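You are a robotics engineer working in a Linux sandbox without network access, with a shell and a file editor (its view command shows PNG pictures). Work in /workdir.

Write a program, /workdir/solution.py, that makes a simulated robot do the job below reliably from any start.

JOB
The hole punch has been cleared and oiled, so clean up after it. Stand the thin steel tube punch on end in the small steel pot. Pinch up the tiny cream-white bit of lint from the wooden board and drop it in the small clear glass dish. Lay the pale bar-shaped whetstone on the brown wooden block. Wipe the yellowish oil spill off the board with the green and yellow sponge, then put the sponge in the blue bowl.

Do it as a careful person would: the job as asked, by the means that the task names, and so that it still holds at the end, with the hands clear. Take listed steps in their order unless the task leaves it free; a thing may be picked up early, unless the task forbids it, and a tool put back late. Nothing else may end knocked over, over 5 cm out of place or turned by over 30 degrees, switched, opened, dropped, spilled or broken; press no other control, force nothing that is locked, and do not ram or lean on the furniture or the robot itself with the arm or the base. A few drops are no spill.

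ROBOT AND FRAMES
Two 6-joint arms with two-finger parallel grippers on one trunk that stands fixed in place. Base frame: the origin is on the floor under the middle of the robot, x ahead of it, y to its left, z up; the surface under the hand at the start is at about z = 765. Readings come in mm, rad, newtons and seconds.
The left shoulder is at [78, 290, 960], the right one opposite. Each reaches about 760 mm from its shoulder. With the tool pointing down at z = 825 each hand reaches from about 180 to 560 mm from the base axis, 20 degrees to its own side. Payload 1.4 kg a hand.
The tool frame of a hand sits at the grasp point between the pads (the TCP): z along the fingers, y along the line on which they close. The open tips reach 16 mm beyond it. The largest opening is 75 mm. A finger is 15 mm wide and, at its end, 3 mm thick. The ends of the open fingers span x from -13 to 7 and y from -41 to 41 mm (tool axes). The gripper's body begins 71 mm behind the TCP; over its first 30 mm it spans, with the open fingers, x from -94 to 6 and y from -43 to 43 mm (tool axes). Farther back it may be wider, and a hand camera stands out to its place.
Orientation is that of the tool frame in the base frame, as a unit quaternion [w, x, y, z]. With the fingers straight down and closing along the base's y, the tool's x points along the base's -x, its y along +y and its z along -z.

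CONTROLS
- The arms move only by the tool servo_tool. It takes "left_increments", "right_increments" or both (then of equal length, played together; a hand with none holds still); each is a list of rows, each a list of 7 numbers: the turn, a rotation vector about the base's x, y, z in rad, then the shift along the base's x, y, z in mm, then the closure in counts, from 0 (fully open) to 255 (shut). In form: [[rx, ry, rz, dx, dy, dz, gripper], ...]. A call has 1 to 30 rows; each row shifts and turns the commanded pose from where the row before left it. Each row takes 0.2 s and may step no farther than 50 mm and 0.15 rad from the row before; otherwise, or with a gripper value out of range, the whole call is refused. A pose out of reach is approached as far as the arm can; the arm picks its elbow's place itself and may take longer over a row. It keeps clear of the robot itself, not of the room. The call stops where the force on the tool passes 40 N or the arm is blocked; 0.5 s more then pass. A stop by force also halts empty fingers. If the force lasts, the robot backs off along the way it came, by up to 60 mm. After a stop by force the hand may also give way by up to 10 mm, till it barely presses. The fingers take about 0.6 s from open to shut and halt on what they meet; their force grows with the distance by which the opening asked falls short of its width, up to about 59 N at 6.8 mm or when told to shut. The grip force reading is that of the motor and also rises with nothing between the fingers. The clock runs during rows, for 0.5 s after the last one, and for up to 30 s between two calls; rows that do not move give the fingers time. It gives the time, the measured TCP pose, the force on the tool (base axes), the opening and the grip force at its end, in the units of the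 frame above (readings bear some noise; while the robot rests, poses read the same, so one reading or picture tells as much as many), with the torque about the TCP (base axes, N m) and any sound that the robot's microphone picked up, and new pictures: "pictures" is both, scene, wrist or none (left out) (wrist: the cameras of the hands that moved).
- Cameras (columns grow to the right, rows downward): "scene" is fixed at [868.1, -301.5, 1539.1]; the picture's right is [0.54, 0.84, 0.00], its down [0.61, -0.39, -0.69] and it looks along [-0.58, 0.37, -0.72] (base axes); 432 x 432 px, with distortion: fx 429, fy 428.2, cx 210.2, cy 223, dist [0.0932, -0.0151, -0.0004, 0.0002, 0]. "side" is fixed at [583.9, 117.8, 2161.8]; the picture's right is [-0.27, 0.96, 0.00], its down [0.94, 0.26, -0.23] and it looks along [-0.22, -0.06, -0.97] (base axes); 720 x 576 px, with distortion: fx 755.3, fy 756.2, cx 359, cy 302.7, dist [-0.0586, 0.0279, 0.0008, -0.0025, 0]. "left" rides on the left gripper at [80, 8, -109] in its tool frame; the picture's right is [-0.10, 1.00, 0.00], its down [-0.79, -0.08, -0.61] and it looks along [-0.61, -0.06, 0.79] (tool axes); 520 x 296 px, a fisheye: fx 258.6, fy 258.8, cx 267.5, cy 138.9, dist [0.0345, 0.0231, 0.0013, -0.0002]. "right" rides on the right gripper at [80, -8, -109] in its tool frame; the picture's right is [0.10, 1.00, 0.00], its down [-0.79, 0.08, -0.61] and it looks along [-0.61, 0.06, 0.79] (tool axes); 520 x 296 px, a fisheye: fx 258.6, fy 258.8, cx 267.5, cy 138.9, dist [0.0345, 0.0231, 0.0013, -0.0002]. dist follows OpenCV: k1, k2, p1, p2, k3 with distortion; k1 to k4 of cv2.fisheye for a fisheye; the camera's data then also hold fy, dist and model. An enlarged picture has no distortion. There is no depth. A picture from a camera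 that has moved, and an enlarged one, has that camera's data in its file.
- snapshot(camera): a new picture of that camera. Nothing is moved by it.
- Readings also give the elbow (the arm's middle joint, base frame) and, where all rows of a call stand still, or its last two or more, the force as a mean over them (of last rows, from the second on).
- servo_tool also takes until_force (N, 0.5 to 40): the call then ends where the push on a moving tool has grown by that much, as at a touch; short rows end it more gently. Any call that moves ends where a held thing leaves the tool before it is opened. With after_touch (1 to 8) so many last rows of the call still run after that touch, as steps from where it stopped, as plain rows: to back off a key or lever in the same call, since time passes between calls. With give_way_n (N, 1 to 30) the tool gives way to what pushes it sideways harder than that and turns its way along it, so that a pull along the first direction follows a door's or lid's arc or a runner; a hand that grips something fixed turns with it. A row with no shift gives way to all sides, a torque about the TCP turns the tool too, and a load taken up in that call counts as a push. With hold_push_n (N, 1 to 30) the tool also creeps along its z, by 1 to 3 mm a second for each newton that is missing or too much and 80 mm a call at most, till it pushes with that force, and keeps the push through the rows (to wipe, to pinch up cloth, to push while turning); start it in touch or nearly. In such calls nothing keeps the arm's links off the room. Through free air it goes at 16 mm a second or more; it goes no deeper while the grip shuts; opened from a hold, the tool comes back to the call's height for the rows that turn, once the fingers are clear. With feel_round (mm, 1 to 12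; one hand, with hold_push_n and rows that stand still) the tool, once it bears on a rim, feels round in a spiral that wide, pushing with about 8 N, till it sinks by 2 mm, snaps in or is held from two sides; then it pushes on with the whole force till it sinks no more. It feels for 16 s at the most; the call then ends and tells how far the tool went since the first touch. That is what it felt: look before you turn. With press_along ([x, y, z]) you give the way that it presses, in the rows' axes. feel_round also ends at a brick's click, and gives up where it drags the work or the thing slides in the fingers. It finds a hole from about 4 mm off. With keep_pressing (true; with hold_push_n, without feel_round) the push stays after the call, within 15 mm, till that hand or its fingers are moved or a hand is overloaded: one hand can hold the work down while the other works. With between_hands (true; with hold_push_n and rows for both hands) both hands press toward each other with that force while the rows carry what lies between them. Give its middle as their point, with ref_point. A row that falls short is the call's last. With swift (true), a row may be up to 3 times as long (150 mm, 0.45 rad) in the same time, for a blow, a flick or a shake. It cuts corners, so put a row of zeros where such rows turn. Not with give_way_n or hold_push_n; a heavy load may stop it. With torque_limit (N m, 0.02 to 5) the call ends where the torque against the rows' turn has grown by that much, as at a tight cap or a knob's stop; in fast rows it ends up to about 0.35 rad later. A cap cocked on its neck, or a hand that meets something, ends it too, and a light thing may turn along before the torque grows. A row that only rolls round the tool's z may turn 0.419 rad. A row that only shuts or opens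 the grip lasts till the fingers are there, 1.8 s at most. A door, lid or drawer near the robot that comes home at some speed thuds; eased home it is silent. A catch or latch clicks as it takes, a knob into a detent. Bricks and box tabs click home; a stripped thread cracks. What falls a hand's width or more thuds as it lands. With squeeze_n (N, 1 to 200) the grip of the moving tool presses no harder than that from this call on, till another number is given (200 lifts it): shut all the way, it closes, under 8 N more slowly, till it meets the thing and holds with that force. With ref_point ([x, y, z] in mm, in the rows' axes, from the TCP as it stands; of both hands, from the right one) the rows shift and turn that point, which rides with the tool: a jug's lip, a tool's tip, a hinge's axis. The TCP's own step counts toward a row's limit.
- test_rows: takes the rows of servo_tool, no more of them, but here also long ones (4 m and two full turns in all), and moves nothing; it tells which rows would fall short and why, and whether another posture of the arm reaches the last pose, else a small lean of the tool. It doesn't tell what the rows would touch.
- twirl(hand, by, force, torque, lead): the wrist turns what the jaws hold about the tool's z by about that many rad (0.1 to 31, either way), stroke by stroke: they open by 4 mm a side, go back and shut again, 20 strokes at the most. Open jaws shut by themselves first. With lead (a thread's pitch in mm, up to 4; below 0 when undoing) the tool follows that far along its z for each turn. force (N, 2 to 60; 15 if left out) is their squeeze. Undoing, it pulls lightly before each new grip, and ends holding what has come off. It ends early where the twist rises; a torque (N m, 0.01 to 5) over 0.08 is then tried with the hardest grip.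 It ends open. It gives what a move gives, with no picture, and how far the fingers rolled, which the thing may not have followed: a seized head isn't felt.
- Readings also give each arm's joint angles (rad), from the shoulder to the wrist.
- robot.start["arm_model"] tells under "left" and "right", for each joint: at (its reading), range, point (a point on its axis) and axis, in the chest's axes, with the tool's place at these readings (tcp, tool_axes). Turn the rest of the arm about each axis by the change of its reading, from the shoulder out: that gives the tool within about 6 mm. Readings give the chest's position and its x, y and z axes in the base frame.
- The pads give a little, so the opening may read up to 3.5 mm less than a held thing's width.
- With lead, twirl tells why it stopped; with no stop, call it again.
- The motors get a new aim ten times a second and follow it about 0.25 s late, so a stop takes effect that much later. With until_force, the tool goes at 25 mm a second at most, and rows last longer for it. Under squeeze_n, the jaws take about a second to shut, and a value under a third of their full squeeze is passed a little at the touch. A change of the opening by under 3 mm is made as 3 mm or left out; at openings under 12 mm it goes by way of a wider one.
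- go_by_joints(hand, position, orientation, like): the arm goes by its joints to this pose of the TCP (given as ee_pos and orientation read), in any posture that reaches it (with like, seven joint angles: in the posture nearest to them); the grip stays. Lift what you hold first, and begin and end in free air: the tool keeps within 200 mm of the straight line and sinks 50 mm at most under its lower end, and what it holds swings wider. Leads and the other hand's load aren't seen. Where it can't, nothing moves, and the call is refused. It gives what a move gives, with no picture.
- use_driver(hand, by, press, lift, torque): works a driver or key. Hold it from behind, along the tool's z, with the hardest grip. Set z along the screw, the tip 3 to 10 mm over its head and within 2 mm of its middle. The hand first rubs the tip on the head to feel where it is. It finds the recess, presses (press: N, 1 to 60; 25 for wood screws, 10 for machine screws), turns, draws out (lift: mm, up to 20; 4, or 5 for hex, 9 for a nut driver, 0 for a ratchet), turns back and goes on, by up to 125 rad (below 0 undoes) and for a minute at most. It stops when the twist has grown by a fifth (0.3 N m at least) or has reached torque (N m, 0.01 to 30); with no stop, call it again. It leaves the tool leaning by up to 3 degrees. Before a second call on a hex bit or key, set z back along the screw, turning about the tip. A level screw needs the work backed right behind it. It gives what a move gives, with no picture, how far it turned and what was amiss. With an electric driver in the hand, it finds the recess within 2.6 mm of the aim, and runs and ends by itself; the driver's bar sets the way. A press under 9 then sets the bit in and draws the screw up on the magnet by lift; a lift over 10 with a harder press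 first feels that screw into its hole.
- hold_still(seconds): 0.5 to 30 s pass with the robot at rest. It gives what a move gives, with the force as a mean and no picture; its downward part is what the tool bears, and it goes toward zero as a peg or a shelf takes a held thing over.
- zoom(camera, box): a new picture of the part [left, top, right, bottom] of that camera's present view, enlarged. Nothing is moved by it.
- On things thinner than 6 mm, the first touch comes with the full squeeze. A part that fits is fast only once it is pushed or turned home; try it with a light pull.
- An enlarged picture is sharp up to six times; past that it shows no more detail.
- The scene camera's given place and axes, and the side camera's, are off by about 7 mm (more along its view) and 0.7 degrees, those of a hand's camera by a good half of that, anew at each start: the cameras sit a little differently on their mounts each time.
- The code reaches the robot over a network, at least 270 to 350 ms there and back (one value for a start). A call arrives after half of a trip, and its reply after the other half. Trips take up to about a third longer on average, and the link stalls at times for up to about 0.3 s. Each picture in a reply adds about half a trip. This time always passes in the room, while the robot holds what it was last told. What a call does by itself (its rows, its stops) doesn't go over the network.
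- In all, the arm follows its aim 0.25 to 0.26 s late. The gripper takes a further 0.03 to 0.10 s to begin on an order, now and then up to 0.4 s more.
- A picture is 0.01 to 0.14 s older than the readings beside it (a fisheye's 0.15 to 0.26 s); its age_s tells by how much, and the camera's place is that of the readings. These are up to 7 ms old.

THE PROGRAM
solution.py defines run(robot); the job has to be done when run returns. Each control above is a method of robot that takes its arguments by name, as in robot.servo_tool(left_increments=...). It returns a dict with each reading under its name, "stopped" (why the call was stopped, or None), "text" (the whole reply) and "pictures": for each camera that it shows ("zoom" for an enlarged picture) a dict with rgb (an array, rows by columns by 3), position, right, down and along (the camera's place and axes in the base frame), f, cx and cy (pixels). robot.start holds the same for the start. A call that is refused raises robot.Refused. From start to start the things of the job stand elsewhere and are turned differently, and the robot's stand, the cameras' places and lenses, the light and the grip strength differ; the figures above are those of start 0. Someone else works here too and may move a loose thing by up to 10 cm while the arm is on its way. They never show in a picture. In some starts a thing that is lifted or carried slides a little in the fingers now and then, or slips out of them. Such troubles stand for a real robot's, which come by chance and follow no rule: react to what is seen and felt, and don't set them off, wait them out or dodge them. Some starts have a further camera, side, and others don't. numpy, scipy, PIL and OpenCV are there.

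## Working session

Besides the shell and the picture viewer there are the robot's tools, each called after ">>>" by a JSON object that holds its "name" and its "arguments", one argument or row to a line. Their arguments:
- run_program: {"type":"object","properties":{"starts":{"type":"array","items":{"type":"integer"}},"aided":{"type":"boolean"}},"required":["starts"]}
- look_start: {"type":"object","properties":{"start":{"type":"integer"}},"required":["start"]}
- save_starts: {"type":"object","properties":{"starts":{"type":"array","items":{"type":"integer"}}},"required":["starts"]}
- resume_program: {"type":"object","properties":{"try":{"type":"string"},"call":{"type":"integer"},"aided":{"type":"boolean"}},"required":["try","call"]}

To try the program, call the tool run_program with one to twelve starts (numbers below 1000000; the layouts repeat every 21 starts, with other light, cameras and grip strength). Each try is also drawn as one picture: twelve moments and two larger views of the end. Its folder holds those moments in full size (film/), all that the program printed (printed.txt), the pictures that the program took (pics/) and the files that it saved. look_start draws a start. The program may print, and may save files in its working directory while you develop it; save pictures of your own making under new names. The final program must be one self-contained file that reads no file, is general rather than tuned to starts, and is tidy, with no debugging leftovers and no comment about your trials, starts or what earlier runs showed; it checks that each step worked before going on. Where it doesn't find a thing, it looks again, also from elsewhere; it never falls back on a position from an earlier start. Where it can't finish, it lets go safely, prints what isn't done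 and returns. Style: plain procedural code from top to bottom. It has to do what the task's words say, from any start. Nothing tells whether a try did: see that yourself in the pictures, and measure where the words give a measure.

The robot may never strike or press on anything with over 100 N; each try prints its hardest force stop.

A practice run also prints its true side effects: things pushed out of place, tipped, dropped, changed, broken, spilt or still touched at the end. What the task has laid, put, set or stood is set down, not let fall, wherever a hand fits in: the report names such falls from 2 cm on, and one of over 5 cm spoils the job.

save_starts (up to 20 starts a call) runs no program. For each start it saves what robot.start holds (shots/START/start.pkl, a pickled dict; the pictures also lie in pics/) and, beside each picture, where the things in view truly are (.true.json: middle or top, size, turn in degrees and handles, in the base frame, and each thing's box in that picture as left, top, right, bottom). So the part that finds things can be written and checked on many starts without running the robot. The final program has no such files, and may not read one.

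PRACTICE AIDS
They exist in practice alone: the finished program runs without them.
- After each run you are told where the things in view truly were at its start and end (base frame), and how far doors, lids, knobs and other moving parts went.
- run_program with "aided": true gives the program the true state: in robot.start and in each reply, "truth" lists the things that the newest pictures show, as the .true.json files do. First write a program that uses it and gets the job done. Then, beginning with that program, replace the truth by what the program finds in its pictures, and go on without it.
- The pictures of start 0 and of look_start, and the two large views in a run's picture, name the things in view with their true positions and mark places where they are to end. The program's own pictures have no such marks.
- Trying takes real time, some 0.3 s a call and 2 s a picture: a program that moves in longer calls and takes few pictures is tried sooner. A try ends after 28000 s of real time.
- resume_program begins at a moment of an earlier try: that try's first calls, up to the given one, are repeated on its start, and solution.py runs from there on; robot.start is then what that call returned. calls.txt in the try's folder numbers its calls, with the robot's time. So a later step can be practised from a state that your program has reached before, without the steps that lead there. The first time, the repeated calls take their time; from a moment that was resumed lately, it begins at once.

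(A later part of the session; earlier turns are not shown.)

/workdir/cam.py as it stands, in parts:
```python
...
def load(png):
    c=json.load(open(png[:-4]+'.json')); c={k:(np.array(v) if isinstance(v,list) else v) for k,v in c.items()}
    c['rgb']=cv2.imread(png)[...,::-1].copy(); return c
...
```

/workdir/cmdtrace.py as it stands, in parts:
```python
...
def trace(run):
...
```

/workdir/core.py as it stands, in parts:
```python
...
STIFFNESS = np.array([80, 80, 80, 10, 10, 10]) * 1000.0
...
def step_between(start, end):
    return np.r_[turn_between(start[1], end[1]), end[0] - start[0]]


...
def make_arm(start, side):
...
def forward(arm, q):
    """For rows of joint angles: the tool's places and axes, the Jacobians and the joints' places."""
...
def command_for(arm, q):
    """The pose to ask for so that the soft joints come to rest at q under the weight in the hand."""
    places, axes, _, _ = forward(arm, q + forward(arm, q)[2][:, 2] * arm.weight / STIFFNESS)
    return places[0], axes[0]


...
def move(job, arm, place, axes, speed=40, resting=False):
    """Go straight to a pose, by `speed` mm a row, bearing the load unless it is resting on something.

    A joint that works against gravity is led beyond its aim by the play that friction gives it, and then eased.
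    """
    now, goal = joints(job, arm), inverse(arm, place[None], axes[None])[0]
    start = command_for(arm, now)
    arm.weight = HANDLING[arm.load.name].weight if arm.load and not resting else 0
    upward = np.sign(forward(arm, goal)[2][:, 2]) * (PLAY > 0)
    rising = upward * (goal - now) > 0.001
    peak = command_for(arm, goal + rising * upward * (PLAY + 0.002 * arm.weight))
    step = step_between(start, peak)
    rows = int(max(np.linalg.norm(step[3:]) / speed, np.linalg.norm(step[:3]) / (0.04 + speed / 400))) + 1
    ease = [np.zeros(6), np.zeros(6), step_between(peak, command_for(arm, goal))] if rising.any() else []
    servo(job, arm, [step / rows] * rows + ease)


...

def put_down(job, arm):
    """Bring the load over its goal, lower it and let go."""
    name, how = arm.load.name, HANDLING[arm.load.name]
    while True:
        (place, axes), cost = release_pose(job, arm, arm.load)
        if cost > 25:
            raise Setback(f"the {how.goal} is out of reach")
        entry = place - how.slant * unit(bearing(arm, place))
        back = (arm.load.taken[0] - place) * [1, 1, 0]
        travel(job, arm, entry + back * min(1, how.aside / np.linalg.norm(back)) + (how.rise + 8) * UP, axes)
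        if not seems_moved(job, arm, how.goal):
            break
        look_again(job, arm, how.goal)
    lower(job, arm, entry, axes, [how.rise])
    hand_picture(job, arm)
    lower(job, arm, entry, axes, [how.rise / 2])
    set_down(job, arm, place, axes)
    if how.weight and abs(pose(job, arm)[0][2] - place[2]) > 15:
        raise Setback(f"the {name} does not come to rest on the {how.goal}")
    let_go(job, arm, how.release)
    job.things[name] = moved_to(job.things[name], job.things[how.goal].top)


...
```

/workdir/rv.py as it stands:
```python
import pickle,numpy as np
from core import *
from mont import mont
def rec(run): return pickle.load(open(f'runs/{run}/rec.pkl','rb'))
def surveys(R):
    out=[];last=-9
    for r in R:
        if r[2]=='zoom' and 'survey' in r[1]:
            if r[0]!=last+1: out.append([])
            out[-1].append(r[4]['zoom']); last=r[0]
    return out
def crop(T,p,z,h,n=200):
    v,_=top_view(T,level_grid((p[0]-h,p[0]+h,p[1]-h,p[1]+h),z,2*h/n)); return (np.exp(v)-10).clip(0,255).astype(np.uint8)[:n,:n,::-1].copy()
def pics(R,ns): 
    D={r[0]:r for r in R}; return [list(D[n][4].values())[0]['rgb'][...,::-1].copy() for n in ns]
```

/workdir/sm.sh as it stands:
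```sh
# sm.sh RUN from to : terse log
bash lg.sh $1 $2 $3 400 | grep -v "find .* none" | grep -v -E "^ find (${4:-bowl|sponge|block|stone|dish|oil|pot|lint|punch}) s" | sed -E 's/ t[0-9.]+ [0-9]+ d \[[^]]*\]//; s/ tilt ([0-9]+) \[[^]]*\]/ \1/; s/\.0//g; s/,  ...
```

```bash
cd /workdir; grep -n "is_in_place" runs/021_start102/log.txt | tail -8; cat runs/021_start102/printed.txt; awk '/choose_grasp/{c++} c>=10' runs/021_start102/log.txt | grep -v "find \|register" | sed -E 's/ +/ /g; s/\[ /[/g; s/\.([] ])/\1/g; s/pick_up/pu/; s/put_down/pd/; s/\.0//g; s/; the commanded pose is now the measured one//' | cut -c1-230 | head -90
```

```text
199:   is_in_place lint False cpu 75
228:   is_in_place lint False cpu 84
257:   is_in_place lint False cpu 92
286:   is_in_place lint False cpu 102
345:   is_in_place stone False cpu 113
375:   is_in_place stone False cpu 121
440:   is_in_place stone True cpu 134
498:   is_in_place sponge True cpu 145
Setback with the lint: the lint is not between the fingers
Setback with the lint: the lint seems to have been moved
Setback with the lint: the lint is not between the fingers
Setback with the lint: the lint is not between the fingers
Setback with the lint: the lint is not between the fingers
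Setback with the lint: the lint is not between the fingers
Setback with the lint: the lint is not between the fingers
Setback with the lint: the lint is not between the fingers
Second try at putting the stone down: stopped in row 6 (left hand): the arm was blocked; the commanded pose is now the measured one
Setback with the stone: stopped in row 6 (left hand): the arm was blocked; the commanded pose is now the measured one
Setback with the stone: the stone left the fingers
Second try at putting the stone down: stopped in row 5 (left hand): the arm was blocked; the commanded pose is now the measured one
Not done: the lint is not at the dish
 choose_grasp left (0, 55, -8)
228 pu/travel l t393.4 18 d [388 -400 -60] p [591 120 914] [9 59 -9] el 1.72 F [-4 2 1] w 75 | to [598 132 887] err [3 4 8] 0.8
 is_where_mapped stone True
231 pu l t397.3 5 d [-3 -3 -63] p [588 114 853] [9 59 -9] el 1.8 F [-2 1 1] w 75 | to [598 132 837] err [0 -2 1] 0.2
 is_where_mapped stone True
234 pu/lower l t400.7 4 d [-0 1 -11] p [588 115 842] [9 59 -8] el 1.81 F [-1 1 2] w 50.1 | to [598 132 827] err [-0 -1 0] 0.2
235 pu/lower l t402.6 5 d [0 1 -16] p [589 115 825] [10 59 -9] el 1.81 F [1 -1 2] w 50.1 | to [598 132 811] err [1 -2 -0] 0.1
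236 pu/lower l t404.5 5 d [-0 2 -14] p [590 116 813] [10 59 -9] el 1.82 F [1 -1 2] w 50.1 | to [598 132 797] err [1 -0 2] 0.3
237 pu/grip l t406.1 3 d [0 0 0] p [590 119 813] [10 59 -8] el 1.82 F [-0 1 4] w 32.7 
 TRUE 237 stone [599, 126, 788] yaw 0 tilt 0 [765, 810]
238 pu/lift l t409.8 14 d [27 -9 93] p [594 116 857] [13 61 -11] el 1.81 F [2 -1 -3] w 32.7 
 TRUE 238 stone [603, 122, 828] yaw 0 tilt 2 [802, 854] | to [599 134 833] err [5 -3 8] 2.5
239 pd/travel l t413.1 12 d [14 -150 27] p [612 -30 880] [-32 61 -0] el 1.34 F [-2 2 -4] w 32.7 
 TRUE 239 stone [621, -24, 847] yaw -35 tilt 2 [823, 870] | to [624 -13 856] err [1 0 6] 2.3
 is_where_mapped block True
242 pd/lower l t417.5 11 d [9 -77 -8] p [621 -106 862] [-29 60 -5] el 0.87 F [-11 9 -3] w 32.7 
 TRUE 242 stone [629, -97, 827] yaw -37 tilt 1 [802, 852] | to [637 -87 848] err [-2 -0 -3] 1.2
244 pd/lower l t421.1 6 d [3 2 1] p [615 -99 843] [-28 57 -6] el 0.91 F [0 -1 -1] w 32.4 ['stopped in row 6 (left hand): the arm was blocked']
 TRUE 244 stone [622, -91, 810] yaw -35 tilt 1 [787, 832] | to [637 -87 834] err [-11 6 -19] 4.1
245 pd/travel/lift l t423.9 9 d [20 -14 114] p [630 -108 913] [-26 63 -7] el 0.79 F [14 -10 -4] w 32.4 
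 TRUE 245 stone [638, -102, 875] yaw -35 tilt 6 [843, 907] | to [626 -81 856] err [18 -11 29] 6
246 pd/travel l t426.4 6 d [-12 78 -40] p [596 -19 849] [-28 54 -4] el 1.34 F [1 0 -3] w 32.7 ['stopped in row 6 (left hand): the arm was blocked']
 TRUE 246 stone [602, -13, 814] yaw -35 tilt 3 [787, 841] | to [624 -13 856] err [-19 10 -31] 7
247 recover/travel/lift l t429.1 9 d [21 -13 115] p [620 -32 936] [-28 62 -5] el 1.2 F [11 -5 -6] w 32.4 
 TRUE 247 stone [630, -28, 897] yaw -35 tilt 5 [865, 929] | to [605 -3 875] err [28 -14 34] 8.1
248 recover/travel l t431.8 9 d [-24 155 -52] p [591 118 903] [13 60 -12] el 1.76 F [-4 2 -5] w 32.4 
 TRUE 248 stone [600, 122, 869] yaw 0 tilt 5 [838, 901] | to [599 134 875] err [1 -3 4] 1.3
249 recover/travel l t433.6 5 d [3 1 -53] p [593 120 853] [13 60 -11] el 1.8 F [-0 -0 -4] w 32.4 
 TRUE 249 stone [602, 124, 820] yaw 1 tilt 5 [789, 851] | to [599 134 828] err [2 -0 1] 0.4
250 recover/lower l t435.3 4 d [-1 -0 -12] p [593 120 843] [12 60 -10] el 1.81 F [-1 -0 -3] w 32.4 
 TRUE 250 stone [602, 125, 810] yaw 1 tilt 5 [779, 841] | to [599 134 818] err [1 -0 1] 0.2
251 recover/lower l t437 4 d [-0 -0 -12] p [592 120 832] [12 60 -10] el 1.82 F [-3 2 -3] w 32.4 
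 TRUE 251 stone [601, 126, 799] yaw 0 tilt 5 [768, 830] | to [599 134 808] err [0 0 0] 0.1
252 recover/set_down l t439.9 10 d [-20 7 -50] p [591 120 820] [11 60 -9] el 1.82 F [-1 0 2] w 32.4 
 TRUE 252 stone [601, 127, 790] yaw 1 tilt 1 [765, 814] | to [599 134 798] err [-1 1 -2] 0.5
253 recover/let_go/grip l t441.6 3 d [0 0 0] p [592 119 821] [11 60 -9] el 1.82 F [-2 1 2] w 50.4 
 TRUE 253 stone [601, 126, 788] yaw 1 tilt 0 [765, 810]
 TRUE 253 bowl [571, 240, 793] yaw -178 tilt 0 [765, 821]
254 recover/let_go l t444.1 8 d [-38 -2 45] p [556 119 864] [12 60 -10] el 1.97 F [1 -0 -3] w 50.4 | to [562 132 844] err [1 1 -3] 0.5
 recover done
255 survey/park/travel/lift l t445.8 4 d [-0 0 20] p [555 120 883] [12 60 -10] el 1.96 F [-1 -0 1] w 74.4 | to [563 133 862] err [-0 1 -1] 0.2
256 survey/park/travel l t450 17 d [-354 407 83] p [200 524 966] [58 21 -0] el 26 F [-0 -2 -2] w 74.4 | to [209 513 960] err [-1 -3 -0] 0.6
 is_in_place stone False cpu 113
 choose_grasp left (0, 55, -8)
268 pu/travel l t465.8 18 d [392 -408 -56] p [591 118 917] [14 60 -13] el 1.75 F [-3 2 0] w 74.4 | to [600 130 887] err [0 1 6] 1
 is_where_mapped stone True
271 pu l t469.7 5 d [1 -2 -56] p [593 116 862] [12 60 -11] el 1.79 F [-2 2 2] w 74.4 | to [600 130 837] err [1 -0 1] 0.1
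 is_where_mapped stone True
274 pu/lower l t473.1 4 d [-0 -0 -11] p [592 116 848] [11 59 -10] el 1.8 F [-2 2 1] w 50.4 | to [600 130 827] err [-1 0 -3] 0.7
275 pu/lower l t474.9 5 d [1 -0 -13] p [594 114 836] [12 60 -11] el 1.8 F [-1 1 2] w 50.4 | to [600 130 811] err [2 -1 1] 0.1
276 pu/lower l t476.9 5 d [-1 1 -16] p [595 114 822] [12 60 -11] el 1.81 F [-0 1 3] w 50.4 | to [600 130 797] err [2 -2 2] 0.4
277 pu/grip l t478.6 3 d [0 0 0] p [594 116 822] [12 60 -10] el 1.81 F [-0 2 2] w 32.4 
278 pu/lift l t481.5 14 d [26 -9 95] p [621 106 924] [29 69 -30] el 1.76 F [-2 0 0] w 0 ['stopped in row 11 (left hand): the held thing left the tool']
 TRUE 278 stone [598, 124, 788] yaw 0 tilt 0 [765, 810] | to [602 131 834] err [31 -14 63] 11.7
279 recover/let_go/grip l t483.6 3 d [0 0 0] p [621 106 923] [29 69 -29] el 1.76 F [-1 0 -0] w 49.8 
280 recover/let_go l t486.1 8 d [-42 0 38] p [581 107 963] [31 69 -31] el 1.9 F [2 0 2] w 49.8 | to [591 119 934] err [2 -1 2] 0.6
 recover done
281 survey/park/travel l t490.6 18 d [-380 421 4] p [199 525 964] [58 21 -1] el 27 F [-1 -1 0] w 74.7 | to [209 513 960] err [-2 -2 -3] 0.3
 is_in_place stone False cpu 121
 choose_grasp left (0, 55, 0)
293 pu/travel l t507.1 18 d [398 -411 -53] p [597 117 918] [13 60 -12] el 1.7 F [-5 3 2] w 74.7 | to [605 127 887] err [2 2 7] 0.5
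 is_where_mapped stone True
296 pu l t511.2 5 d [-5 -5 -66] p [595 111 853] [11 60 -10] el 1.77 F [-1 -1 1] w 74.7 | to [605 127 837] err [2 -0 1] 0.4
 is_where_mapped stone True
299 pu/lower l t514.8 4 d [1 1 -9] p [594 111 843] [9 59 -8] el 1.76 F [1 -1 2] w 49.8 | to [605 127 827] err [-2 -1 -2] 0.4
300 pu/lower l t516.7 5 d [2 1 -14] p [596 112 830] [10 59 -9] el 1.77 F [1 -1 1] w 49.8 | to [605 127 811] err [1 0 2] 0.3
301 pu/lower l t518.5 5 d [-1 -0 -16] p [596 111 814] [9 59 -8] el 1.77 F [-3 -0 1] w 49.8 | to [605 127 797] err [0 -0 -0] 0.3
302 pu/grip l t520.2 3 d [0 0 0] p [596 114 813] [9 59 -8] el 1.77 F [-2 2 2] w 32.7 
 TRUE 302 stone [598, 122, 788] yaw 0 tilt 0 [765, 810]
303 pu/lift l t523.9 14 d [26 -9 93] p [601 110 857] [12 60 -11] el 1.76 F [-3 2 -4] w 32.7 
 TRUE 303 stone [602, 117, 827] yaw -1 tilt 2 [802, 853] | to [605 129 832] err [6 -4 8] 2.5
304 pd/travel l t527.2 12 d [13 -148 28] p [620 -33 885] [-32 61 -1] el 1.27 F [-4 4 -3] w 32.7 
 TRUE 304 stone [623, -23, 853] yaw -36 tilt 2 [828, 877] | to [630 -17 855] err [3 0 11] 2.4
 is_where_mapped block False
307 pd/look_again/travel l t532.2 12 d [-20 151 -52] p [593 111 838] [11 57 -11] el 1.76 F [-4 2 -3] w 32.7 
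 TRUE 307 stone [593, 115, 810] yaw -2 tilt 3 [784, 836] | to [605 129 832] err [-3 -4 -10] 2.7
319 pd/travel/lift l t541 6 d [-1 0 10] p [596 111 851] [11 57 -11] el 1.74 F [-1 -1 -2] w 32.7 
 TRUE 319 stone [595, 115, 823] yaw -2 tilt 3 [797, 849] | to [602 126 831] err [3 0 3] 0.3
320 pd/travel l t544.3 12 d [18 -149 36] p [618 -30 881] [-32 60 -0] el 1.28 F [1 -0 -3] w 32.7 
 TRUE 320 stone [621, -20, 848] yaw -35 tilt 2 [825, 872] | to [631 -17 855] err [-0 3 7] 2.3
322 pd/lower l t548.4 12 d [11 -79 -8] p [629 -108 868] [-29 60 -5] el 0.76 F [-4 3 -4] w 32.7 
 TRUE 322 stone [631, -96, 834] yaw -37 tilt 1 [810, 857] | to [645 -91 847] err [-2 -0 2] 0.7
324 pd/lower l t551.7 5 d [3 -2 -8] p [624 -105 842] [-27 57 -5] el 0.77 F [-2 2 -1] w 32.4 ['stopped in row 5 (left hand): the arm was blocked']
 TRUE 324 stone [626, -92, 810] yaw -35 tilt 0 [787, 833] | to [645 -91 833] err [-10 5 -17] 3.1
325 pd/travel/lift l t554.4 9 d [20 -14 106] p [636 -112 905] [-26 62 -7] el 0.67 F [-10 7 -5] w 32.7 
 TRUE 325 stone [638, -101, 869] yaw -35 tilt 5 [838, 900] | to [635 -86 846] err [15 -8 32] 5.3
326 pd/travel l t556.5 6 d [-11 76 -34] p [625 -36 886] [-28 61 -3] el 1.22 F [-6 3 -3] w 32.7 
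 TRUE 326 stone [627, -28, 852] yaw -34 tilt 3 [824, 881] | to [631 -17 855] err [6 -2 5] 1
328 pd/lower l t560.3 11 d [4 -75 -6] p [628 -108 869] [-27 60 -6] el 0.77 F [-12 10 -5] w 32.7 
 TRUE 328 stone [631, -96, 834] yaw -35 tilt 2 [807, 860] | to [645 -91 847] err [-3 2 -5] 0.9
```

```bash
cd /workdir; cat cmdtrace.py; grep -c "blocked" runs/0{14,15,16,17,18,19,20,21}*/printed.txt | grep -v ":0"
```

```text
import sys
from rv import *
np.set_printoptions(suppress=True,linewidth=200,precision=2)
def Q(q): return Rotation.from_quat(np.roll(q,-1)).as_matrix()
def trace(run):
    R=rec(run); S=R[0][3]; arms={h:make_arm(S,h) for h in ('left','right')}
    for a in arms.values(): a.limits[2,0]=0.24
    C={h:[np.array(S[h+'_ee_pos']),Q(S[h+'_orientation'])] for h in arms}
    for r in R:
        if r[2]!='servo_tool': continue
        h='left' if 'left_increments' in r[5] else 'right'; rows=np.array(r[5][h+'_increments']); d=r[3]
        import re
        m=re.search(r'row (\d+)',d['stopped'] or '')
        for row in rows[:int(m[1])] if m else rows: C[h]=[C[h][0]+row[3:6],turned(row[:3])@C[h][1]]
        p=np.array(d[h+'_ee_pos']); O=Q(d[h+'_orientation']); q=np.array(d[h+'_joint angles'])[JOINTS]
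        fp,fo,_,_=forward(arms[h],q[None])
        qc,miss=inverse(arms[h],(C[h][0]-p+fp[0])[None],(C[h][1]@O.T@fo[0])[None])
        yield r,h,C[h][0]-p,np.degrees(np.linalg.norm(turn_between(O,C[h][1]))),qc[0]-q,miss[0],q
        if d['stopped'] and 'measured' in d['stopped']: C[h]=[p,O]
if __name__=='__main__':
    for r,h,off,ang,dq,miss,q in trace(sys.argv[1]):
        if any(int(a)<=r[0]<=int(b) for a,b in zip(sys.argv[2::2],sys.argv[3::2])):
            print(r[0],r[1].split('/')[-1][:6],h[0],off.round().astype(int),int(np.linalg.norm(off)),round(ang),dq,round(miss),'el',q[2].round(2),np.round(r[3][h+'_contact_force']).astype(int),'STOP' if r[3]['stopped'] else '')
runs/014_start51/printed.txt:2
runs/014_start60/printed.txt:2
runs/015_start60/printed.txt:1
runs/020_start88/printed.txt:1
runs/021_start102/printed.txt:3
runs/021_start93/printed.txt:1
```

```bash
cd /workdir; export OMP_NUM_THREADS=1; for a in "021_start102 238 253 303 335" "021_start93 70 110"; do echo $a; python cmdtrace.py $a | grep -v "park\|  *touch_"; done; grep -n "blocked" runs/0{14,15,20,21}*/log.txt | cut -c1-150
```

```text
021_start102 238 253 303 335
238 lift l [19 -7 39] 43 8 [ 0.   -0.02 -0.02 -0.1   0.02 -0.  ] 0 el 1.81 [ 2 -1 -3] 
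239 travel l [ 15 -12  43] 46 8 [ 0.   -0.02 -0.02 -0.09 -0.   -0.01] 0 el 1.34 [-2  2 -4] 
242 lower l [ 16 -13  52] 55 9 [ 0.   -0.03 -0.03 -0.09  0.    0.  ] 0 el 0.87 [-11   9  -3] 
244 lower l [ 25 -18  72] 78 13 [ 0.   -0.05 -0.02 -0.16  0.01  0.  ] 0 el 0.91 [ 0 -1 -1] STOP
245 lift l [ 5 -5 44] 44 6 [ 0.   -0.06  0.02 -0.06 -0.    0.  ] 0 el 0.79 [ 14 -10  -4] 
246 travel l [ 27 -15  68] 74 12 [-0.   -0.05 -0.02 -0.13 -0.01 -0.01] 0 el 1.34 [ 1  0 -3] STOP
247 lift l [-3 -1 28] 27 3 [ 0.   -0.06  0.04 -0.03 -0.    0.  ] 0 el 1.2 [11 -5 -6] 
248 travel l [2 5 9] 10 4 [-0.03 -0.03  0.03 -0.03 -0.04  0.04] 0 el 1.76 [-4  2 -5] 
249 travel l [3 5 5] 7 4 [-0.02 -0.02  0.02 -0.03 -0.04  0.04] 0 el 1.8 [ 0  0 -4] 
250 lower l [2 4 3] 5 3 [-0.02 -0.01  0.02 -0.03 -0.03  0.04] 0 el 1.81 [-1  0 -3] 
251 lower l [3 4 3] 5 3 [-0.02 -0.01  0.02 -0.03 -0.03  0.04] 0 el 1.82 [-3  2 -3] 
252 set_do l [-16  11 -36] 41 6 [-0.02  0.04  0.02  0.05 -0.05  0.04] 0 el 1.82 [-1  0  2] 
253 grip l [-17  12 -37] 42 7 [-0.02  0.04  0.02  0.06 -0.05  0.04] 0 el 1.82 [-2  1  2] 
303 lift l [20 -7 44] 48 8 [ 0.   -0.03 -0.02 -0.08  0.01 -0.  ] 0 el 1.76 [-3  2 -4] 
304 travel l [ 14 -11  43] 46 7 [ 0.   -0.03 -0.02 -0.08 -0.01 -0.01] 0 el 1.27 [-4  4 -3] 
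307 travel l [21 -4 38] 43 7 [-0.   -0.03 -0.02 -0.08  0.02  0.  ] 0 el 1.76 [-4  2 -3] 
319 lift l [18 -4 35] 39 7 [-0.   -0.03 -0.01 -0.09  0.02 -0.  ] 0 el 1.74 [-1 -1 -2] 
320 travel l [ 14 -11  41] 44 8 [ 0.   -0.03 -0.01 -0.09 -0.01 -0.01] 0 el 1.28 [ 1  0 -3] 
322 lower l [ 13 -13  46] 49 8 [ 0.   -0.02 -0.03 -0.08  0.    0.  ] 0 el 0.76 [-4  3 -4] 
324 lower l [ 22 -18  63] 69 11 [ 0.   -0.03 -0.05 -0.11  0.01 -0.  ] 0 el 0.77 [-2  2 -1] STOP
325 lift l [ 8 -8 43] 43 6 [ 0.   -0.04  0.   -0.07 -0.    0.  ] 0 el 0.67 [-10   7  -5] 
326 travel l [ 7 -7 29] 30 5 [ 0.   -0.03  0.01 -0.07 -0.01 -0.01] 0 el 1.22 [-6  3 -3] 
328 lower l [  9 -10  39] 41 6 [ 0.   -0.03 -0.01 -0.06  0.    0.  ] 0 el 0.77 [-12  10  -5] 
329 lower l [ 11 -12  46] 49 7 [ 0.01 -0.04 -0.02 -0.06  0.01  0.  ] 0 el 0.74 [-14  12  -4] 
331 lower l [  9 -10  42] 44 6 [ 0.   -0.03 -0.01 -0.06  0.    0.  ] 0 el 0.74 [-15  11  -5] 
332 lower l [  9 -10  40] 41 6 [ 0.01 -0.03 -0.02 -0.06  0.01 -0.  ] 0 el 0.74 [-11   9  -4] 
333 set_do l [ -1   0 -11] 10 0 [ 0.    0.02  0.01 -0.02  0.   -0.  ] 0 el 0.74 [-14  10   2] 
334 grip l [ -6   3 -18] 19 2 [ 0.    0.01  0.02  0.01  0.   -0.  ] 0 el 0.72 [1 0 0] 
335 let_go l [ -6   2 -10] 12 2 [0.   0.   0.01 0.02 0.   0.  ] 0 el 1.1 [2 0 0] 
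021_start93 70 110
70 travel r [ 0 -1 -5] 4 1 [-0.    0.01 -0.    0.   -0.   -0.01] 0 el 0.94 [5 4 1] 
73 pick_u r [-1  0 -7] 7 1 [ 0.    0.01 -0.    0.   -0.   -0.  ] 0 el 1.0 [1 0 1] 
76 lower r [ -2  -2 -11] 11 1 [ 0.    0.02 -0.01  0.01  0.    0.  ] 0 el 1.0 [-1 -1  2] 
77 lower r [ 0 -2 -6] 5 1 [-0.    0.01 -0.01  0.01  0.    0.  ] 0 el 1.01 [1 0 2] 
78 lower r [ 0 -2 -7] 7 1 [-0.    0.01 -0.01  0.01  0.   -0.  ] 0 el 1.02 [-6 -6  2] 
79 grip r [-1 -2 -8] 8 1 [-0.    0.01 -0.    0.    0.   -0.  ] 0 el 1.02 [0 0 2] 
80 lift r [16  7 48] 51 8 [-0.   -0.03 -0.03 -0.07  0.02  0.  ] 0 el 1.0 [-6 -6 -4] 
81 travel r [39 18 85] 95 15 [-0.   -0.05 -0.06 -0.16 -0.01 -0.01] 0 el 1.62 [ 1  1 -4] STOP
82 lift r [-1  0 21] 21 2 [ 0.   -0.04  0.02 -0.01 -0.    0.  ] 0 el 1.55 [ 8  4 -5] 
83 travel r [-1 -2  5] 5 1 [-0.   -0.02  0.01 -0.   -0.01 -0.  ] 0 el 1.58 [ 4  2 -3] 
86 lower r [ 1 -2  8] 8 2 [-0.   -0.02  0.    0.   -0.   -0.02] 0 el 1.73 [ 3  2 -6] 
88 lower r [ 0 -2  5] 4 1 [-0.   -0.01  0.01  0.   -0.   -0.02] 0 el 1.74 [-3 -2 -4] 
89 set_do r [-17  -7 -39] 43 7 [-0.    0.05  0.    0.07  0.   -0.02] 0 el 1.76 [-6 -1  3] 
90 grip r [-17  -8 -39] 43 7 [-0.    0.05 -0.    0.08  0.   -0.02] 0 el 1.76 [-4 -1  2] 
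91 let_go r [-18 -10 -34] 39 7 [-0.01  0.03  0.02  0.08  0.01 -0.03] 0 el 1.9 [-1  0  0] 
92 travel r [-19 -11 -35] 41 7 [-0.07  0.14 -0.01 -0.   -0.01 -0.07] 0 el 2.02 [-1  2 -1] 
101 travel l [ 3 -1  1] 3 1 [-0.    0.01 -0.02  0.01 -0.01 -0.01] 0 el 2.08 [-6  1 -1] 
103 pick_u l [-1  2  0] 1 1 [-0.01  0.01 -0.01  0.01 -0.   -0.01] 0 el 2.16 [-4 -1  0] 
105 lower l [-1  3 -1] 3 1 [-0.01  0.01 -0.    0.01  0.   -0.01] 0 el 2.2 [-3  0  0] 
106 lower l [ 0  3 -1] 2 1 [-0.01  0.01 -0.01  0.01 -0.   -0.01] 0 el 2.24 [1 1 1] 
107 lower l [0 2 0] 1 0 [-0.01  0.   -0.    0.01 -0.   -0.01] 0 el 2.25 [-2 -1  1] 
108 grip l [ 0  1 -1] 1 0 [-0.01  0.01 -0.    0.   -0.   -0.01] 0 el 2.25 [2 0 2] 
109 lift l [0 0 0] 0 0 [-0.    0.   -0.01  0.01 -0.   -0.01] 0 el 2.19 [-7  0  1] 
110 travel l [ 1  1 -2] 2 0 [-0.    0.01 -0.01  0.    0.   -0.  ] 0 el 1.74 [-1  1  1] 
runs/014_start51/log.txt:174:102 put_down/lower r t212.3 2 d [  3.  -0. -19.] p [ 597. -100.  849.] [29. 59.  2.] el 1.76 F [ 0.  1. -0.] w 32.5 ['sto
runs/014_start51/log.txt:176:103 recover/travel/lift r t215.1 7 d [25. 10. 92.] p [ 586. -104.  860.] [27. 56.  3.] el 1.74 F [ 1. -0. -3.] w 32.5 ['s
runs/014_start60/log.txt:174:105 put_down/lower l t212.9 2 d [ -1.  -7. -17.] p [604. -88. 843.] [-30.  53.  -3.] el 0.93 F [ 1. -1. -1.] w 32.5 ['sto
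runs/014_start60/log.txt:176:106 recover/travel/lift l t215.8 8 d [ 20. -14. 110.] p [606. -88. 874.] [-30.  52.  -3.] el 0.8 F [ 0. -0. -3.] w 32.5 [
runs/015_start60/log.txt:144:83 put_down/travel l t174.9 17 d [  25. -229.   18.] p [614. -91. 870.] [-31.  53.  -2.] el 0.74 F [ 0. -0. -3.] w 32.6 [
runs/020_start88/log.txt:214:151 put_down/lower l t288.8 11 d [ 26. -73.  -5.] p [644. -59. 840.] [-27.  53.  -5.] el 0.69 F [ 2. -1. -2.] w 32.5 ['st
runs/021_start102/log.txt:320:244 put_down/lower l t421.1 6 d [3. 2. 1.] p [615. -99. 843.] [-28.  57.  -6.] el 0.91 F [ 0. -1. -1.] w 32.4 ['stopped 
runs/021_start102/log.txt:324:246 put_down/travel l t426.4 6 d [-12.  78. -40.] p [596. -19. 849.] [-28.  54.  -4.] el 1.34 F [ 1.  0. -3.] w 32.7 ['s
runs/021_start102/log.txt:418:324 put_down/lower l t551.7 5 d [ 3. -2. -8.] p [ 624. -105.  842.] [-27.  57.  -5.] el 0.77 F [-2.  2. -1.] w 32.4 ['st
runs/021_start93/log.txt:125:81 put_down/travel r t161.6 11 d [  12. -127.   14.] p [584. -39. 848.] [27. 55.  0.] el 1.62 F [ 1.  1. -4.] w 32.6 ['st
```

```bash
cd /workdir; cat > d46.py <<'E'
from cmdtrace import *
import glob,os
rows=[]
for d in sorted(glob.glob('runs/0*')):
    run=d[5:]
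    if int(run[:3])<15 or not os.path.exists(d+'/rec.pkl'): continue
    S=rec(run)[0][3]; arms={h:make_arm(S,h) for h in ('left','right')}
    prev={}; bad=set(); empty={}
    for r,h,off,ang,dq,miss,q in trace(run):
        w=r[3][h+'_width']; f=r[1].split('/')[-1]
        if r[3]['stopped']: bad.add(h)
        if h in bad: continue
        if 28<w<38 and r[3][h+'_grasp_force']>35 and f in('lift','travel','lower') and h in prev:
            pred=forward(arms[h],q[None])[2][0,2]*6.5/STIFFNESS
            mv=(q-prev[h])*np.sign(pred)
            rows.append((run,r[0],f,np.linalg.norm(off),ang,dq*np.sign(pred),abs(pred),mv))
        prev[h]=q
pickle.dump(rows,open('d46.pkl','wb'))
for j in (1,2,3):
    for lab,sel in (('rise',lambda m:m>0.004),('still',lambda m:abs(m)<=0.004),('fall',lambda m:m<-0.004)):
        X=np.array([(r[6][j],r[5][j]) for r in rows if sel(r[7][j])])
        if len(X)>3:
            k=np.polyfit(X[:,0],X[:,1],1)
            print(j,lab,len(X),'pred',X[:,0].mean().round(3),'lead-pred mean',(X[:,1]-X[:,0]).mean().round(3),'pct',np.percentile(X[:,1]-X[:,0],[5,25,50,75,95]).round(3).tolist(),'fit',k.round(3).tolist())
print(sorted([(round(r[3]),round(r[4],1),round(r[5][3],3),r[0][4:],r[1]) for r in rows])[-25:])
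E
OMP_NUM_THREADS=1 python d46.py
```

```text
1 rise 43 pred 0.044 lead-pred mean -0.018 pct [-0.03, -0.022, -0.018, -0.015, -0.01] fit [1.008, -0.019]
1 still 4 pred 0.046 lead-pred mean -0.026 pct [-0.028, -0.027, -0.026, -0.025, -0.023] fit [0.989, -0.025]
1 fall 77 pred 0.048 lead-pred mean -0.026 pct [-0.039, -0.031, -0.025, -0.021, -0.015] fit [1.027, -0.027]
2 rise 71 pred 0.031 lead-pred mean -0.003 pct [-0.02, -0.014, -0.007, 0.005, 0.026] fit [0.845, 0.001]
2 still 7 pred 0.03 lead-pred mean -0.003 pct [-0.014, -0.008, 0.001, 0.002, 0.007] fit [-0.488, 0.042]
2 fall 46 pred 0.03 lead-pred mean 0.003 pct [-0.016, -0.008, -0.001, 0.013, 0.034] fit [-1.071, 0.065]
3 rise 55 pred 0.087 lead-pred mean -0.026 pct [-0.048, -0.034, -0.024, -0.018, -0.006] fit [1.072, -0.032]
3 still 4 pred 0.099 lead-pred mean -0.028 pct [-0.035, -0.034, -0.032, -0.026, -0.014] fit [-0.088, 0.079]
3 fall 65 pred 0.092 lead-pred mean -0.026 pct [-0.043, -0.032, -0.026, -0.019, -0.008] fit [0.853, -0.012]
[(47, np.float64(7.9), np.float64(0.084), 'start66', 79), (47, np.float64(7.9), np.float64(0.091), 'start102', 239), (48, np.float64(7.8), np.float64(0.081), 'start88', 148), (48, np.float64(7.9), np.float64(0.09), 'start130', 105), (49, np.float64(7.5), np.float64(0.066), 'start57', 120), (49, np.float64(7.6), np.float64(0.063), 'start87', 108), (49, np.float64(7.6), np.float64(0.071), 'start80', 90), (50, np.float64(7.9), np.float64(0.063), 'start70', 108), (50, np.float64(8.0), np.float64(0.08), 'start86', 105), (51, np.float64(7.9), np.float64(0.072), 'start80', 93), (52, np.float64(7.8), np.float64(0.068), 'start93', 80), (52, np.float64(8.0), np.float64(0.077), 'start80', 94), (52, np.float64(8.3), np.float64(0.083), 'start86', 101), (53, np.float64(7.9), np.float64(0.074), 'start44',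 91), (53, np.float64(8.1), np.float64(0.084), 'start68', 80), (53, np.float64(8.3), np.float64(0.089), 'start68', 76), (53, np.float64(8.5), np.float64(0.097), 'start68', 79), (54, np.float64(8.3), np.float64(0.091), 'start130', 111), (54, np.float64(8.5), np.float64(0.098), 'start130', 109), (56, np.float64(8.3), np.float64(0.08), 'start109', 81), (56, np.float64(8.7), np.float64(0.094), 'start102', 242), (57, np.float64(8.0), np.float64(0.046), 'start107', 224), (58, np.float64(8.9), np.float64(0.095), 'start130', 108), (59, np.float64(8.9), np.float64(0.081), 'start109', 78), (61, np.float64(9.0), np.float64(0.083), 'start109', 79)]
```

```bash
cd /workdir; sed -n 76,84p runs/021_start93/calls.txt | cut -c1-200; python - <<'E'
import pickle,numpy as np
np.set_printoptions(suppress=True,precision=3,linewidth=200)
R=pickle.load(open('runs/021_start93/rec.pkl','rb'))
for r in R:
    if r[0] in (80,81): print(np.array(r[5]['right_increments'])[-6:]); print(r[3]['text'][:900])
E
cat > solution.py <<'E'
import numpy as np
def run(robot):
    def go(rows,lab):
        r=robot.servo_tool(right_increments=[[float(v) for v in x]+[255] for x in rows])
        print(lab,len(rows),r['t'],np.round(r['right_ee_pos']),np.round(r['right_joint angles'],3)[[1,3,4]],np.round(r['right_contact_force']),r['stopped'])
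        return r
    Z=[0]*6
    go([Z]*8,'still')
    for k in range(2):
        for i in range(8):
            r=go([[0,0,0,0,0,8]]+[Z]*7,f'up{i}')
            if r['stopped']: break
        go([Z]*3,'still')
        for i in range(8):
            r=go([[0.012,-0.022,0,4,2,3]]+[Z]*7,f'wrist{i}')
            if r['stopped']: break
        go([Z]*3,'still')
E
```

```text
76 148.8 s servo_tool
77 150.7 s servo_tool
78 152.5 s servo_tool
79 154.1 s servo_tool
80 158.0 s servo_tool
81 161.6 s servo_tool
82 164.1 s servo_tool
83 165.9 s servo_tool
84 166.3 s snapshot
[[  0.014  -0.016  -0.002   1.945   1.38   11.053 255.   ]
 [  0.014  -0.016  -0.002   1.945   1.38   11.053 255.   ]
 [  0.014  -0.016  -0.002   1.945   1.38   11.053 255.   ]
 [  0.      0.      0.      0.      0.      0.    255.   ]
 [  0.      0.      0.      0.      0.      0.    255.   ]
 [ -0.04    0.042  -0.001  -3.516  -3.629 -30.744 255.   ]]
t: 158.0
left_ee_pos: [196.0, 519.2, 967.3]
left_orientation: [0.141, -0.46, 0.874, 0.069]
left_contact_force: [-0.4, -1.1, -0.9]
left_torque: [0.01, 0.0, 0.03]
left_width: 74.5
left_grasp_force: 0.1
left_joint angles: [-1.023, -0.178, 0.0, 2.03, 0.976, 1.545, -0.049]
left_elbow: [46.0, 276.7, 1220.1]
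right_ee_pos: [593.7, 97.9, 870.5]
right_orientation: [0.507, 0.023, 0.859, 0.072]
right_contact_force: [-5.6, -5.7, -4.5]
right_torque: [0.07, -0.03, 0.06]
right_width: 32.6
right_grasp_force: 54.8
right_joint angles: [0.744, 1.058, 0.0, 0.998, 0.105, 2.114, 0.501]
right_elbow: [244.0, -131.0, 1089.9]
right joints allow a turn about the tool's z of: [1.571, -2.618]
chest position: [0.1, -0.1, 960.1]
chest axes: [[1.0, 0.0, -0.0001], [0.0, 1.0, 0.0], [0.0001, 0.0, 1.0]]
[[ -0.025  -0.021   0.054   1.872 -15.729   4.777 255.   ]
 [ -0.025  -0.021   0.054   1.872 -15.729   4.777 255.   ]
 [ -0.025  -0.021   0.054   1.872 -15.729   4.777 255.   ]
 [  0.      0.      0.      0.      0.      0.    255.   ]
 [  0.      0.      0.      0.      0.      0.    255.   ]
 [ -0.024   0.051   0.     -2.491  -1.159 -24.143 255.   ]]
t: 161.6
left_ee_pos: [196.1, 519.2, 967.4]
left_orientation: [0.141, -0.46, 0.874, 0.069]
left_contact_force: [0.3, -0.1, -0.8]
left_torque: [0.0, 0.01, 0.0]
left_width: 74.5
left_grasp_force: 0.1
left_joint angles: [-1.023, -0.178, 0.0, 2.03, 0.976, 1.546, -0.049]
left_elbow: [46.0, 276.7, 1220.1]
right_ee_pos: [583.6, -39.3, 847.5]
right_orientation: [0.451, -0.205, 0.862, 0.109]
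right_contact_force: [0.8, 1.3, -3.6]
right_torque: [0.08, -0.15, 0.02]
right_width: 32.6
right_grasp_force: 55.7
right_joint angles: [0.459, 0.744, 0.0, 1.625, -0.19, 1.562, -0.003]
right_elbow: [238.1, -211.9, 1154.1]
right joints allow a turn about the tool's z of: [2.094, -2.094]
chest position: [0.1, -0.1, 960.1]
chest axes: [[1.0, 0.0, -0.0001], [0.0, 1.0, 0.0], [0.0001, 0.0, 1.0]]
stops so far: 1
stopped in row 11 (right hand): the arm was blocked; the commanded pose is now the measured one
```

>>> {"name": "resume_program", "arguments": {
  "try": "021_start93",
  "call": 80,
  "aided": true
}}

```text
start 93: the program ran to its end; ended at 219 s after 26 calls; force stops 0; side effects: whetstone is still touched; sponge was laid on the spill, not wiped over it; picture: runs/022_start93/film.png
truly, at the start (base frame, mm): fine hole punch middle [368.0, -290.0, 768.0], turned 64.0 degrees; tool pot middle [611.0, -233.0, 793.0], turned -69.0 degrees; glass dish middle [500.0, -37.0, 774.0], turned -90.0 degrees; whetstone middle [599.0, 80.0, 788.0], turned 0.0 degrees; burnishing block middle [613.0, -115.0, 776.0], turned -144.0 degrees; sponge middle [352.0, 279.0, 781.0]; water bowl middle [598.0, 275.0, 793.0], turned -159.0 degrees; cobbler's hammer middle [501.0, -448.0, 778.0], turned 46.0 degrees; looped strap middle [604.0, -332.0, 774.0], its own corners [[254.0, -258.0, 761.0], [485.0, -631.0, 791.0], [766.0, -377.0, 765.0], [755.0, -215.0, 766.0]], 96% lying open
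truly, at the end (base frame, mm): fine hole punch middle [632.0, -240.0, 808.0], turned -30.0 degrees; tool pot middle [611.0, -232.0, 793.0], turned -69.0 degrees; glass dish middle [500.0, -37.0, 774.0], turned -90.0 degrees; whetstone middle [612.0, 93.0, 788.0], turned 4.0 degrees; burnishing block middle [613.0, -115.0, 776.0], turned -144.0 degrees; sponge middle [352.0, 279.0, 781.0]; water bowl middle [598.0, 275.0, 793.0], turned -159.0 degrees; leather scrap middle [740.0, 160.0, 766.0], turned -90.0 degrees; short skewer middle [750.0, 0.0, 766.0], turned -90.0 degrees; lighter middle [720.0, 250.0, 770.0], turned -90.0 degrees; oily skewer middle [720.0, -100.0, 766.0], turned -90.0 degrees; leather strap middle [895.0, 99.0, 762.0], its own corners [[786.0, 492.0, 765.0], [925.0, -306.0, 761.0], [947.0, -16.0, 761.0], [881.0, 289.0, 761.0]], 100% lying open; leather offcut middle [882.0, 214.0, 764.0], its own corners [[923.0, 258.0, 768.0], [835.0, 176.0, 762.0], [840.0, 171.0, 761.0], [927.0, 253.0, 769.0]], 100% lying open; leather strap middle [908.0, 58.0, 764.0], its own corners [[839.0, 55.0, 770.0], [835.0, 9.0, 772.0], [927.0, -383.0, 766.0], [998.0, 494.0, 766.0]], 100% lying open; scrap of card middle [683.0, 384.0, 760.0], its own corners [[619.0, 390.0, 760.0], [624.0, 358.0, 760.0], [748.0, 377.0, 760.0], [743.0, 410.0, 760.0]], 100% lying open; leather strap middle [861.0, 260.0, 770.0], its own corners [[580.0, 435.0, 764.0], [975.0, -27.0, 771.0], [988.0, 241.0, 768.0], [953.0, 302.0, 770.0]], 100% lying open
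still 8 160.4 [594.  98. 871.] [1.056 0.998 0.105] [-3. -4. -5.] None
up0 8 162.9 [592.  96. 870.] [1.054 0.993 0.131] [-6. -5. -5.] None
up1 8 165.3 [592.  96. 875.] [1.051 0.974 0.155] [-3. -4. -5.] None
up2 8 168.3 [578.  88. 848.] [1.075 0.969 0.246] [ 0.  1. -3.] stopped in row 8 (right hand): the arm was blocked; the commanded pose is now the measured one
still 3 169.8 [578.  88. 848.] [1.075 0.97  0.246] [ 1.  1. -3.] None
wrist0 8 172.2 [580.  90. 847.] [1.079 0.974 0.222] [ 2.  1. -4.] None
wrist1 8 174.7 [582.  92. 846.] [1.082 0.983 0.192] [-3. -4. -4.] None
wrist2 8 177.1 [586.  93. 849.] [1.082 0.984 0.164] [-3. -3. -4.] None
wrist3 8 179.6 [589.  94. 844.] [1.098 0.981 0.14 ] [-7. -6. -6.] None
wrist4 8 182.0 [593.  97. 848.] [1.103 0.976 0.115] [-5. -5. -4.] None
wrist5 8 184.5 [599. 100. 854.] [1.107 0.972 0.07 ] [-3. -0. -4.] None
wrist6 8 186.9 [601. 101. 851.] [1.122 0.96  0.063] [-6. -6. -5.] None
wrist7 8 189.4 [605. 104. 854.] [1.127 0.958 0.028] [-7. -7. -4.] None
still 3 190.8 [605. 104. 854.] [1.127 0.958 0.028] [-8. -6. -4.] None
up0 8 193.2 [606. 104. 858.] [1.126 0.942 0.045] [-3. -4. -5.] None
up1 8 195.7 [606. 104. 862.] [1.122 0.932 0.063] [-4. -5. -6.] None
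up2 8 198.2 [607. 105. 870.] [1.119 0.906 0.093] [-5. -5. -5.] None
up3 8 201.1 [591.  96. 837.] [1.141 0.913 0.187] [ 1.  1. -3.] stopped in row 8 (right hand): the arm was blocked; the commanded pose is now the measured one
still 3 202.5 [591.  96. 837.] [1.141 0.913 0.187] [ 0.  2. -4.] None
wrist0 8 205.0 [592.  96. 832.] [1.148 0.92  0.164] [-4. -4. -4.] None
wrist1 8 207.5 [595.  98. 833.] [1.152 0.922 0.14 ] [-5. -5. -4.] None
wrist2 8 209.9 [599. 100. 834.] [1.157 0.925 0.105] [-7. -6. -4.] None
wrist3 8 212.4 [602. 102. 834.] [1.164 0.923 0.08 ] [-8. -6. -4.] None
wrist4 8 214.8 [606. 104. 835.] [1.178 0.909 0.059] [-7. -6. -5.] None
wrist5 8 217.8 [606. 107. 827.] [1.203 0.887 0.059] [-1.  0. -0.] stopped in row 8 (right hand): the arm was blocked; the commanded pose is now the measured one
still 3 219.2 [606. 107. 827.] [1.203 0.887 0.059] [-0.  0. -0.] None
```

```bash
cd /workdir; python - <<'E'
s=open('core.py').read()
s=s.replace('''    A joint that works against gravity is led beyond its aim by the play that friction gives it, and then eased.
    """''','''    A joint that works against gravity is led beyond its aim by the play that friction gives it, and then eased.
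    Under a weight all are eased, lest the hand rest so far below its command that the arm counts as blocked.
    """''')
s=s.replace('''    rising = upward * (goal - now) > 0.001
''','''    rising = (upward * (goal - now) > 0.001) | (arm.weight > 0)
''')
s=s.replace('''    ease = [np.zeros(6), np.zeros(6), step_between(peak, command_for(arm, goal))] if rising.any() else []
''','''    ease = [np.zeros(6)] * 2 + [step_between(peak, command_for(arm, goal)) / 2] * 2 if rising.any() else []
''')
open('core.py','w').write(s)
E
cat core.py shim.py > solution.py; python -c "import ast;ast.parse(open('solution.py').read())"
```

```text
(no output)
```

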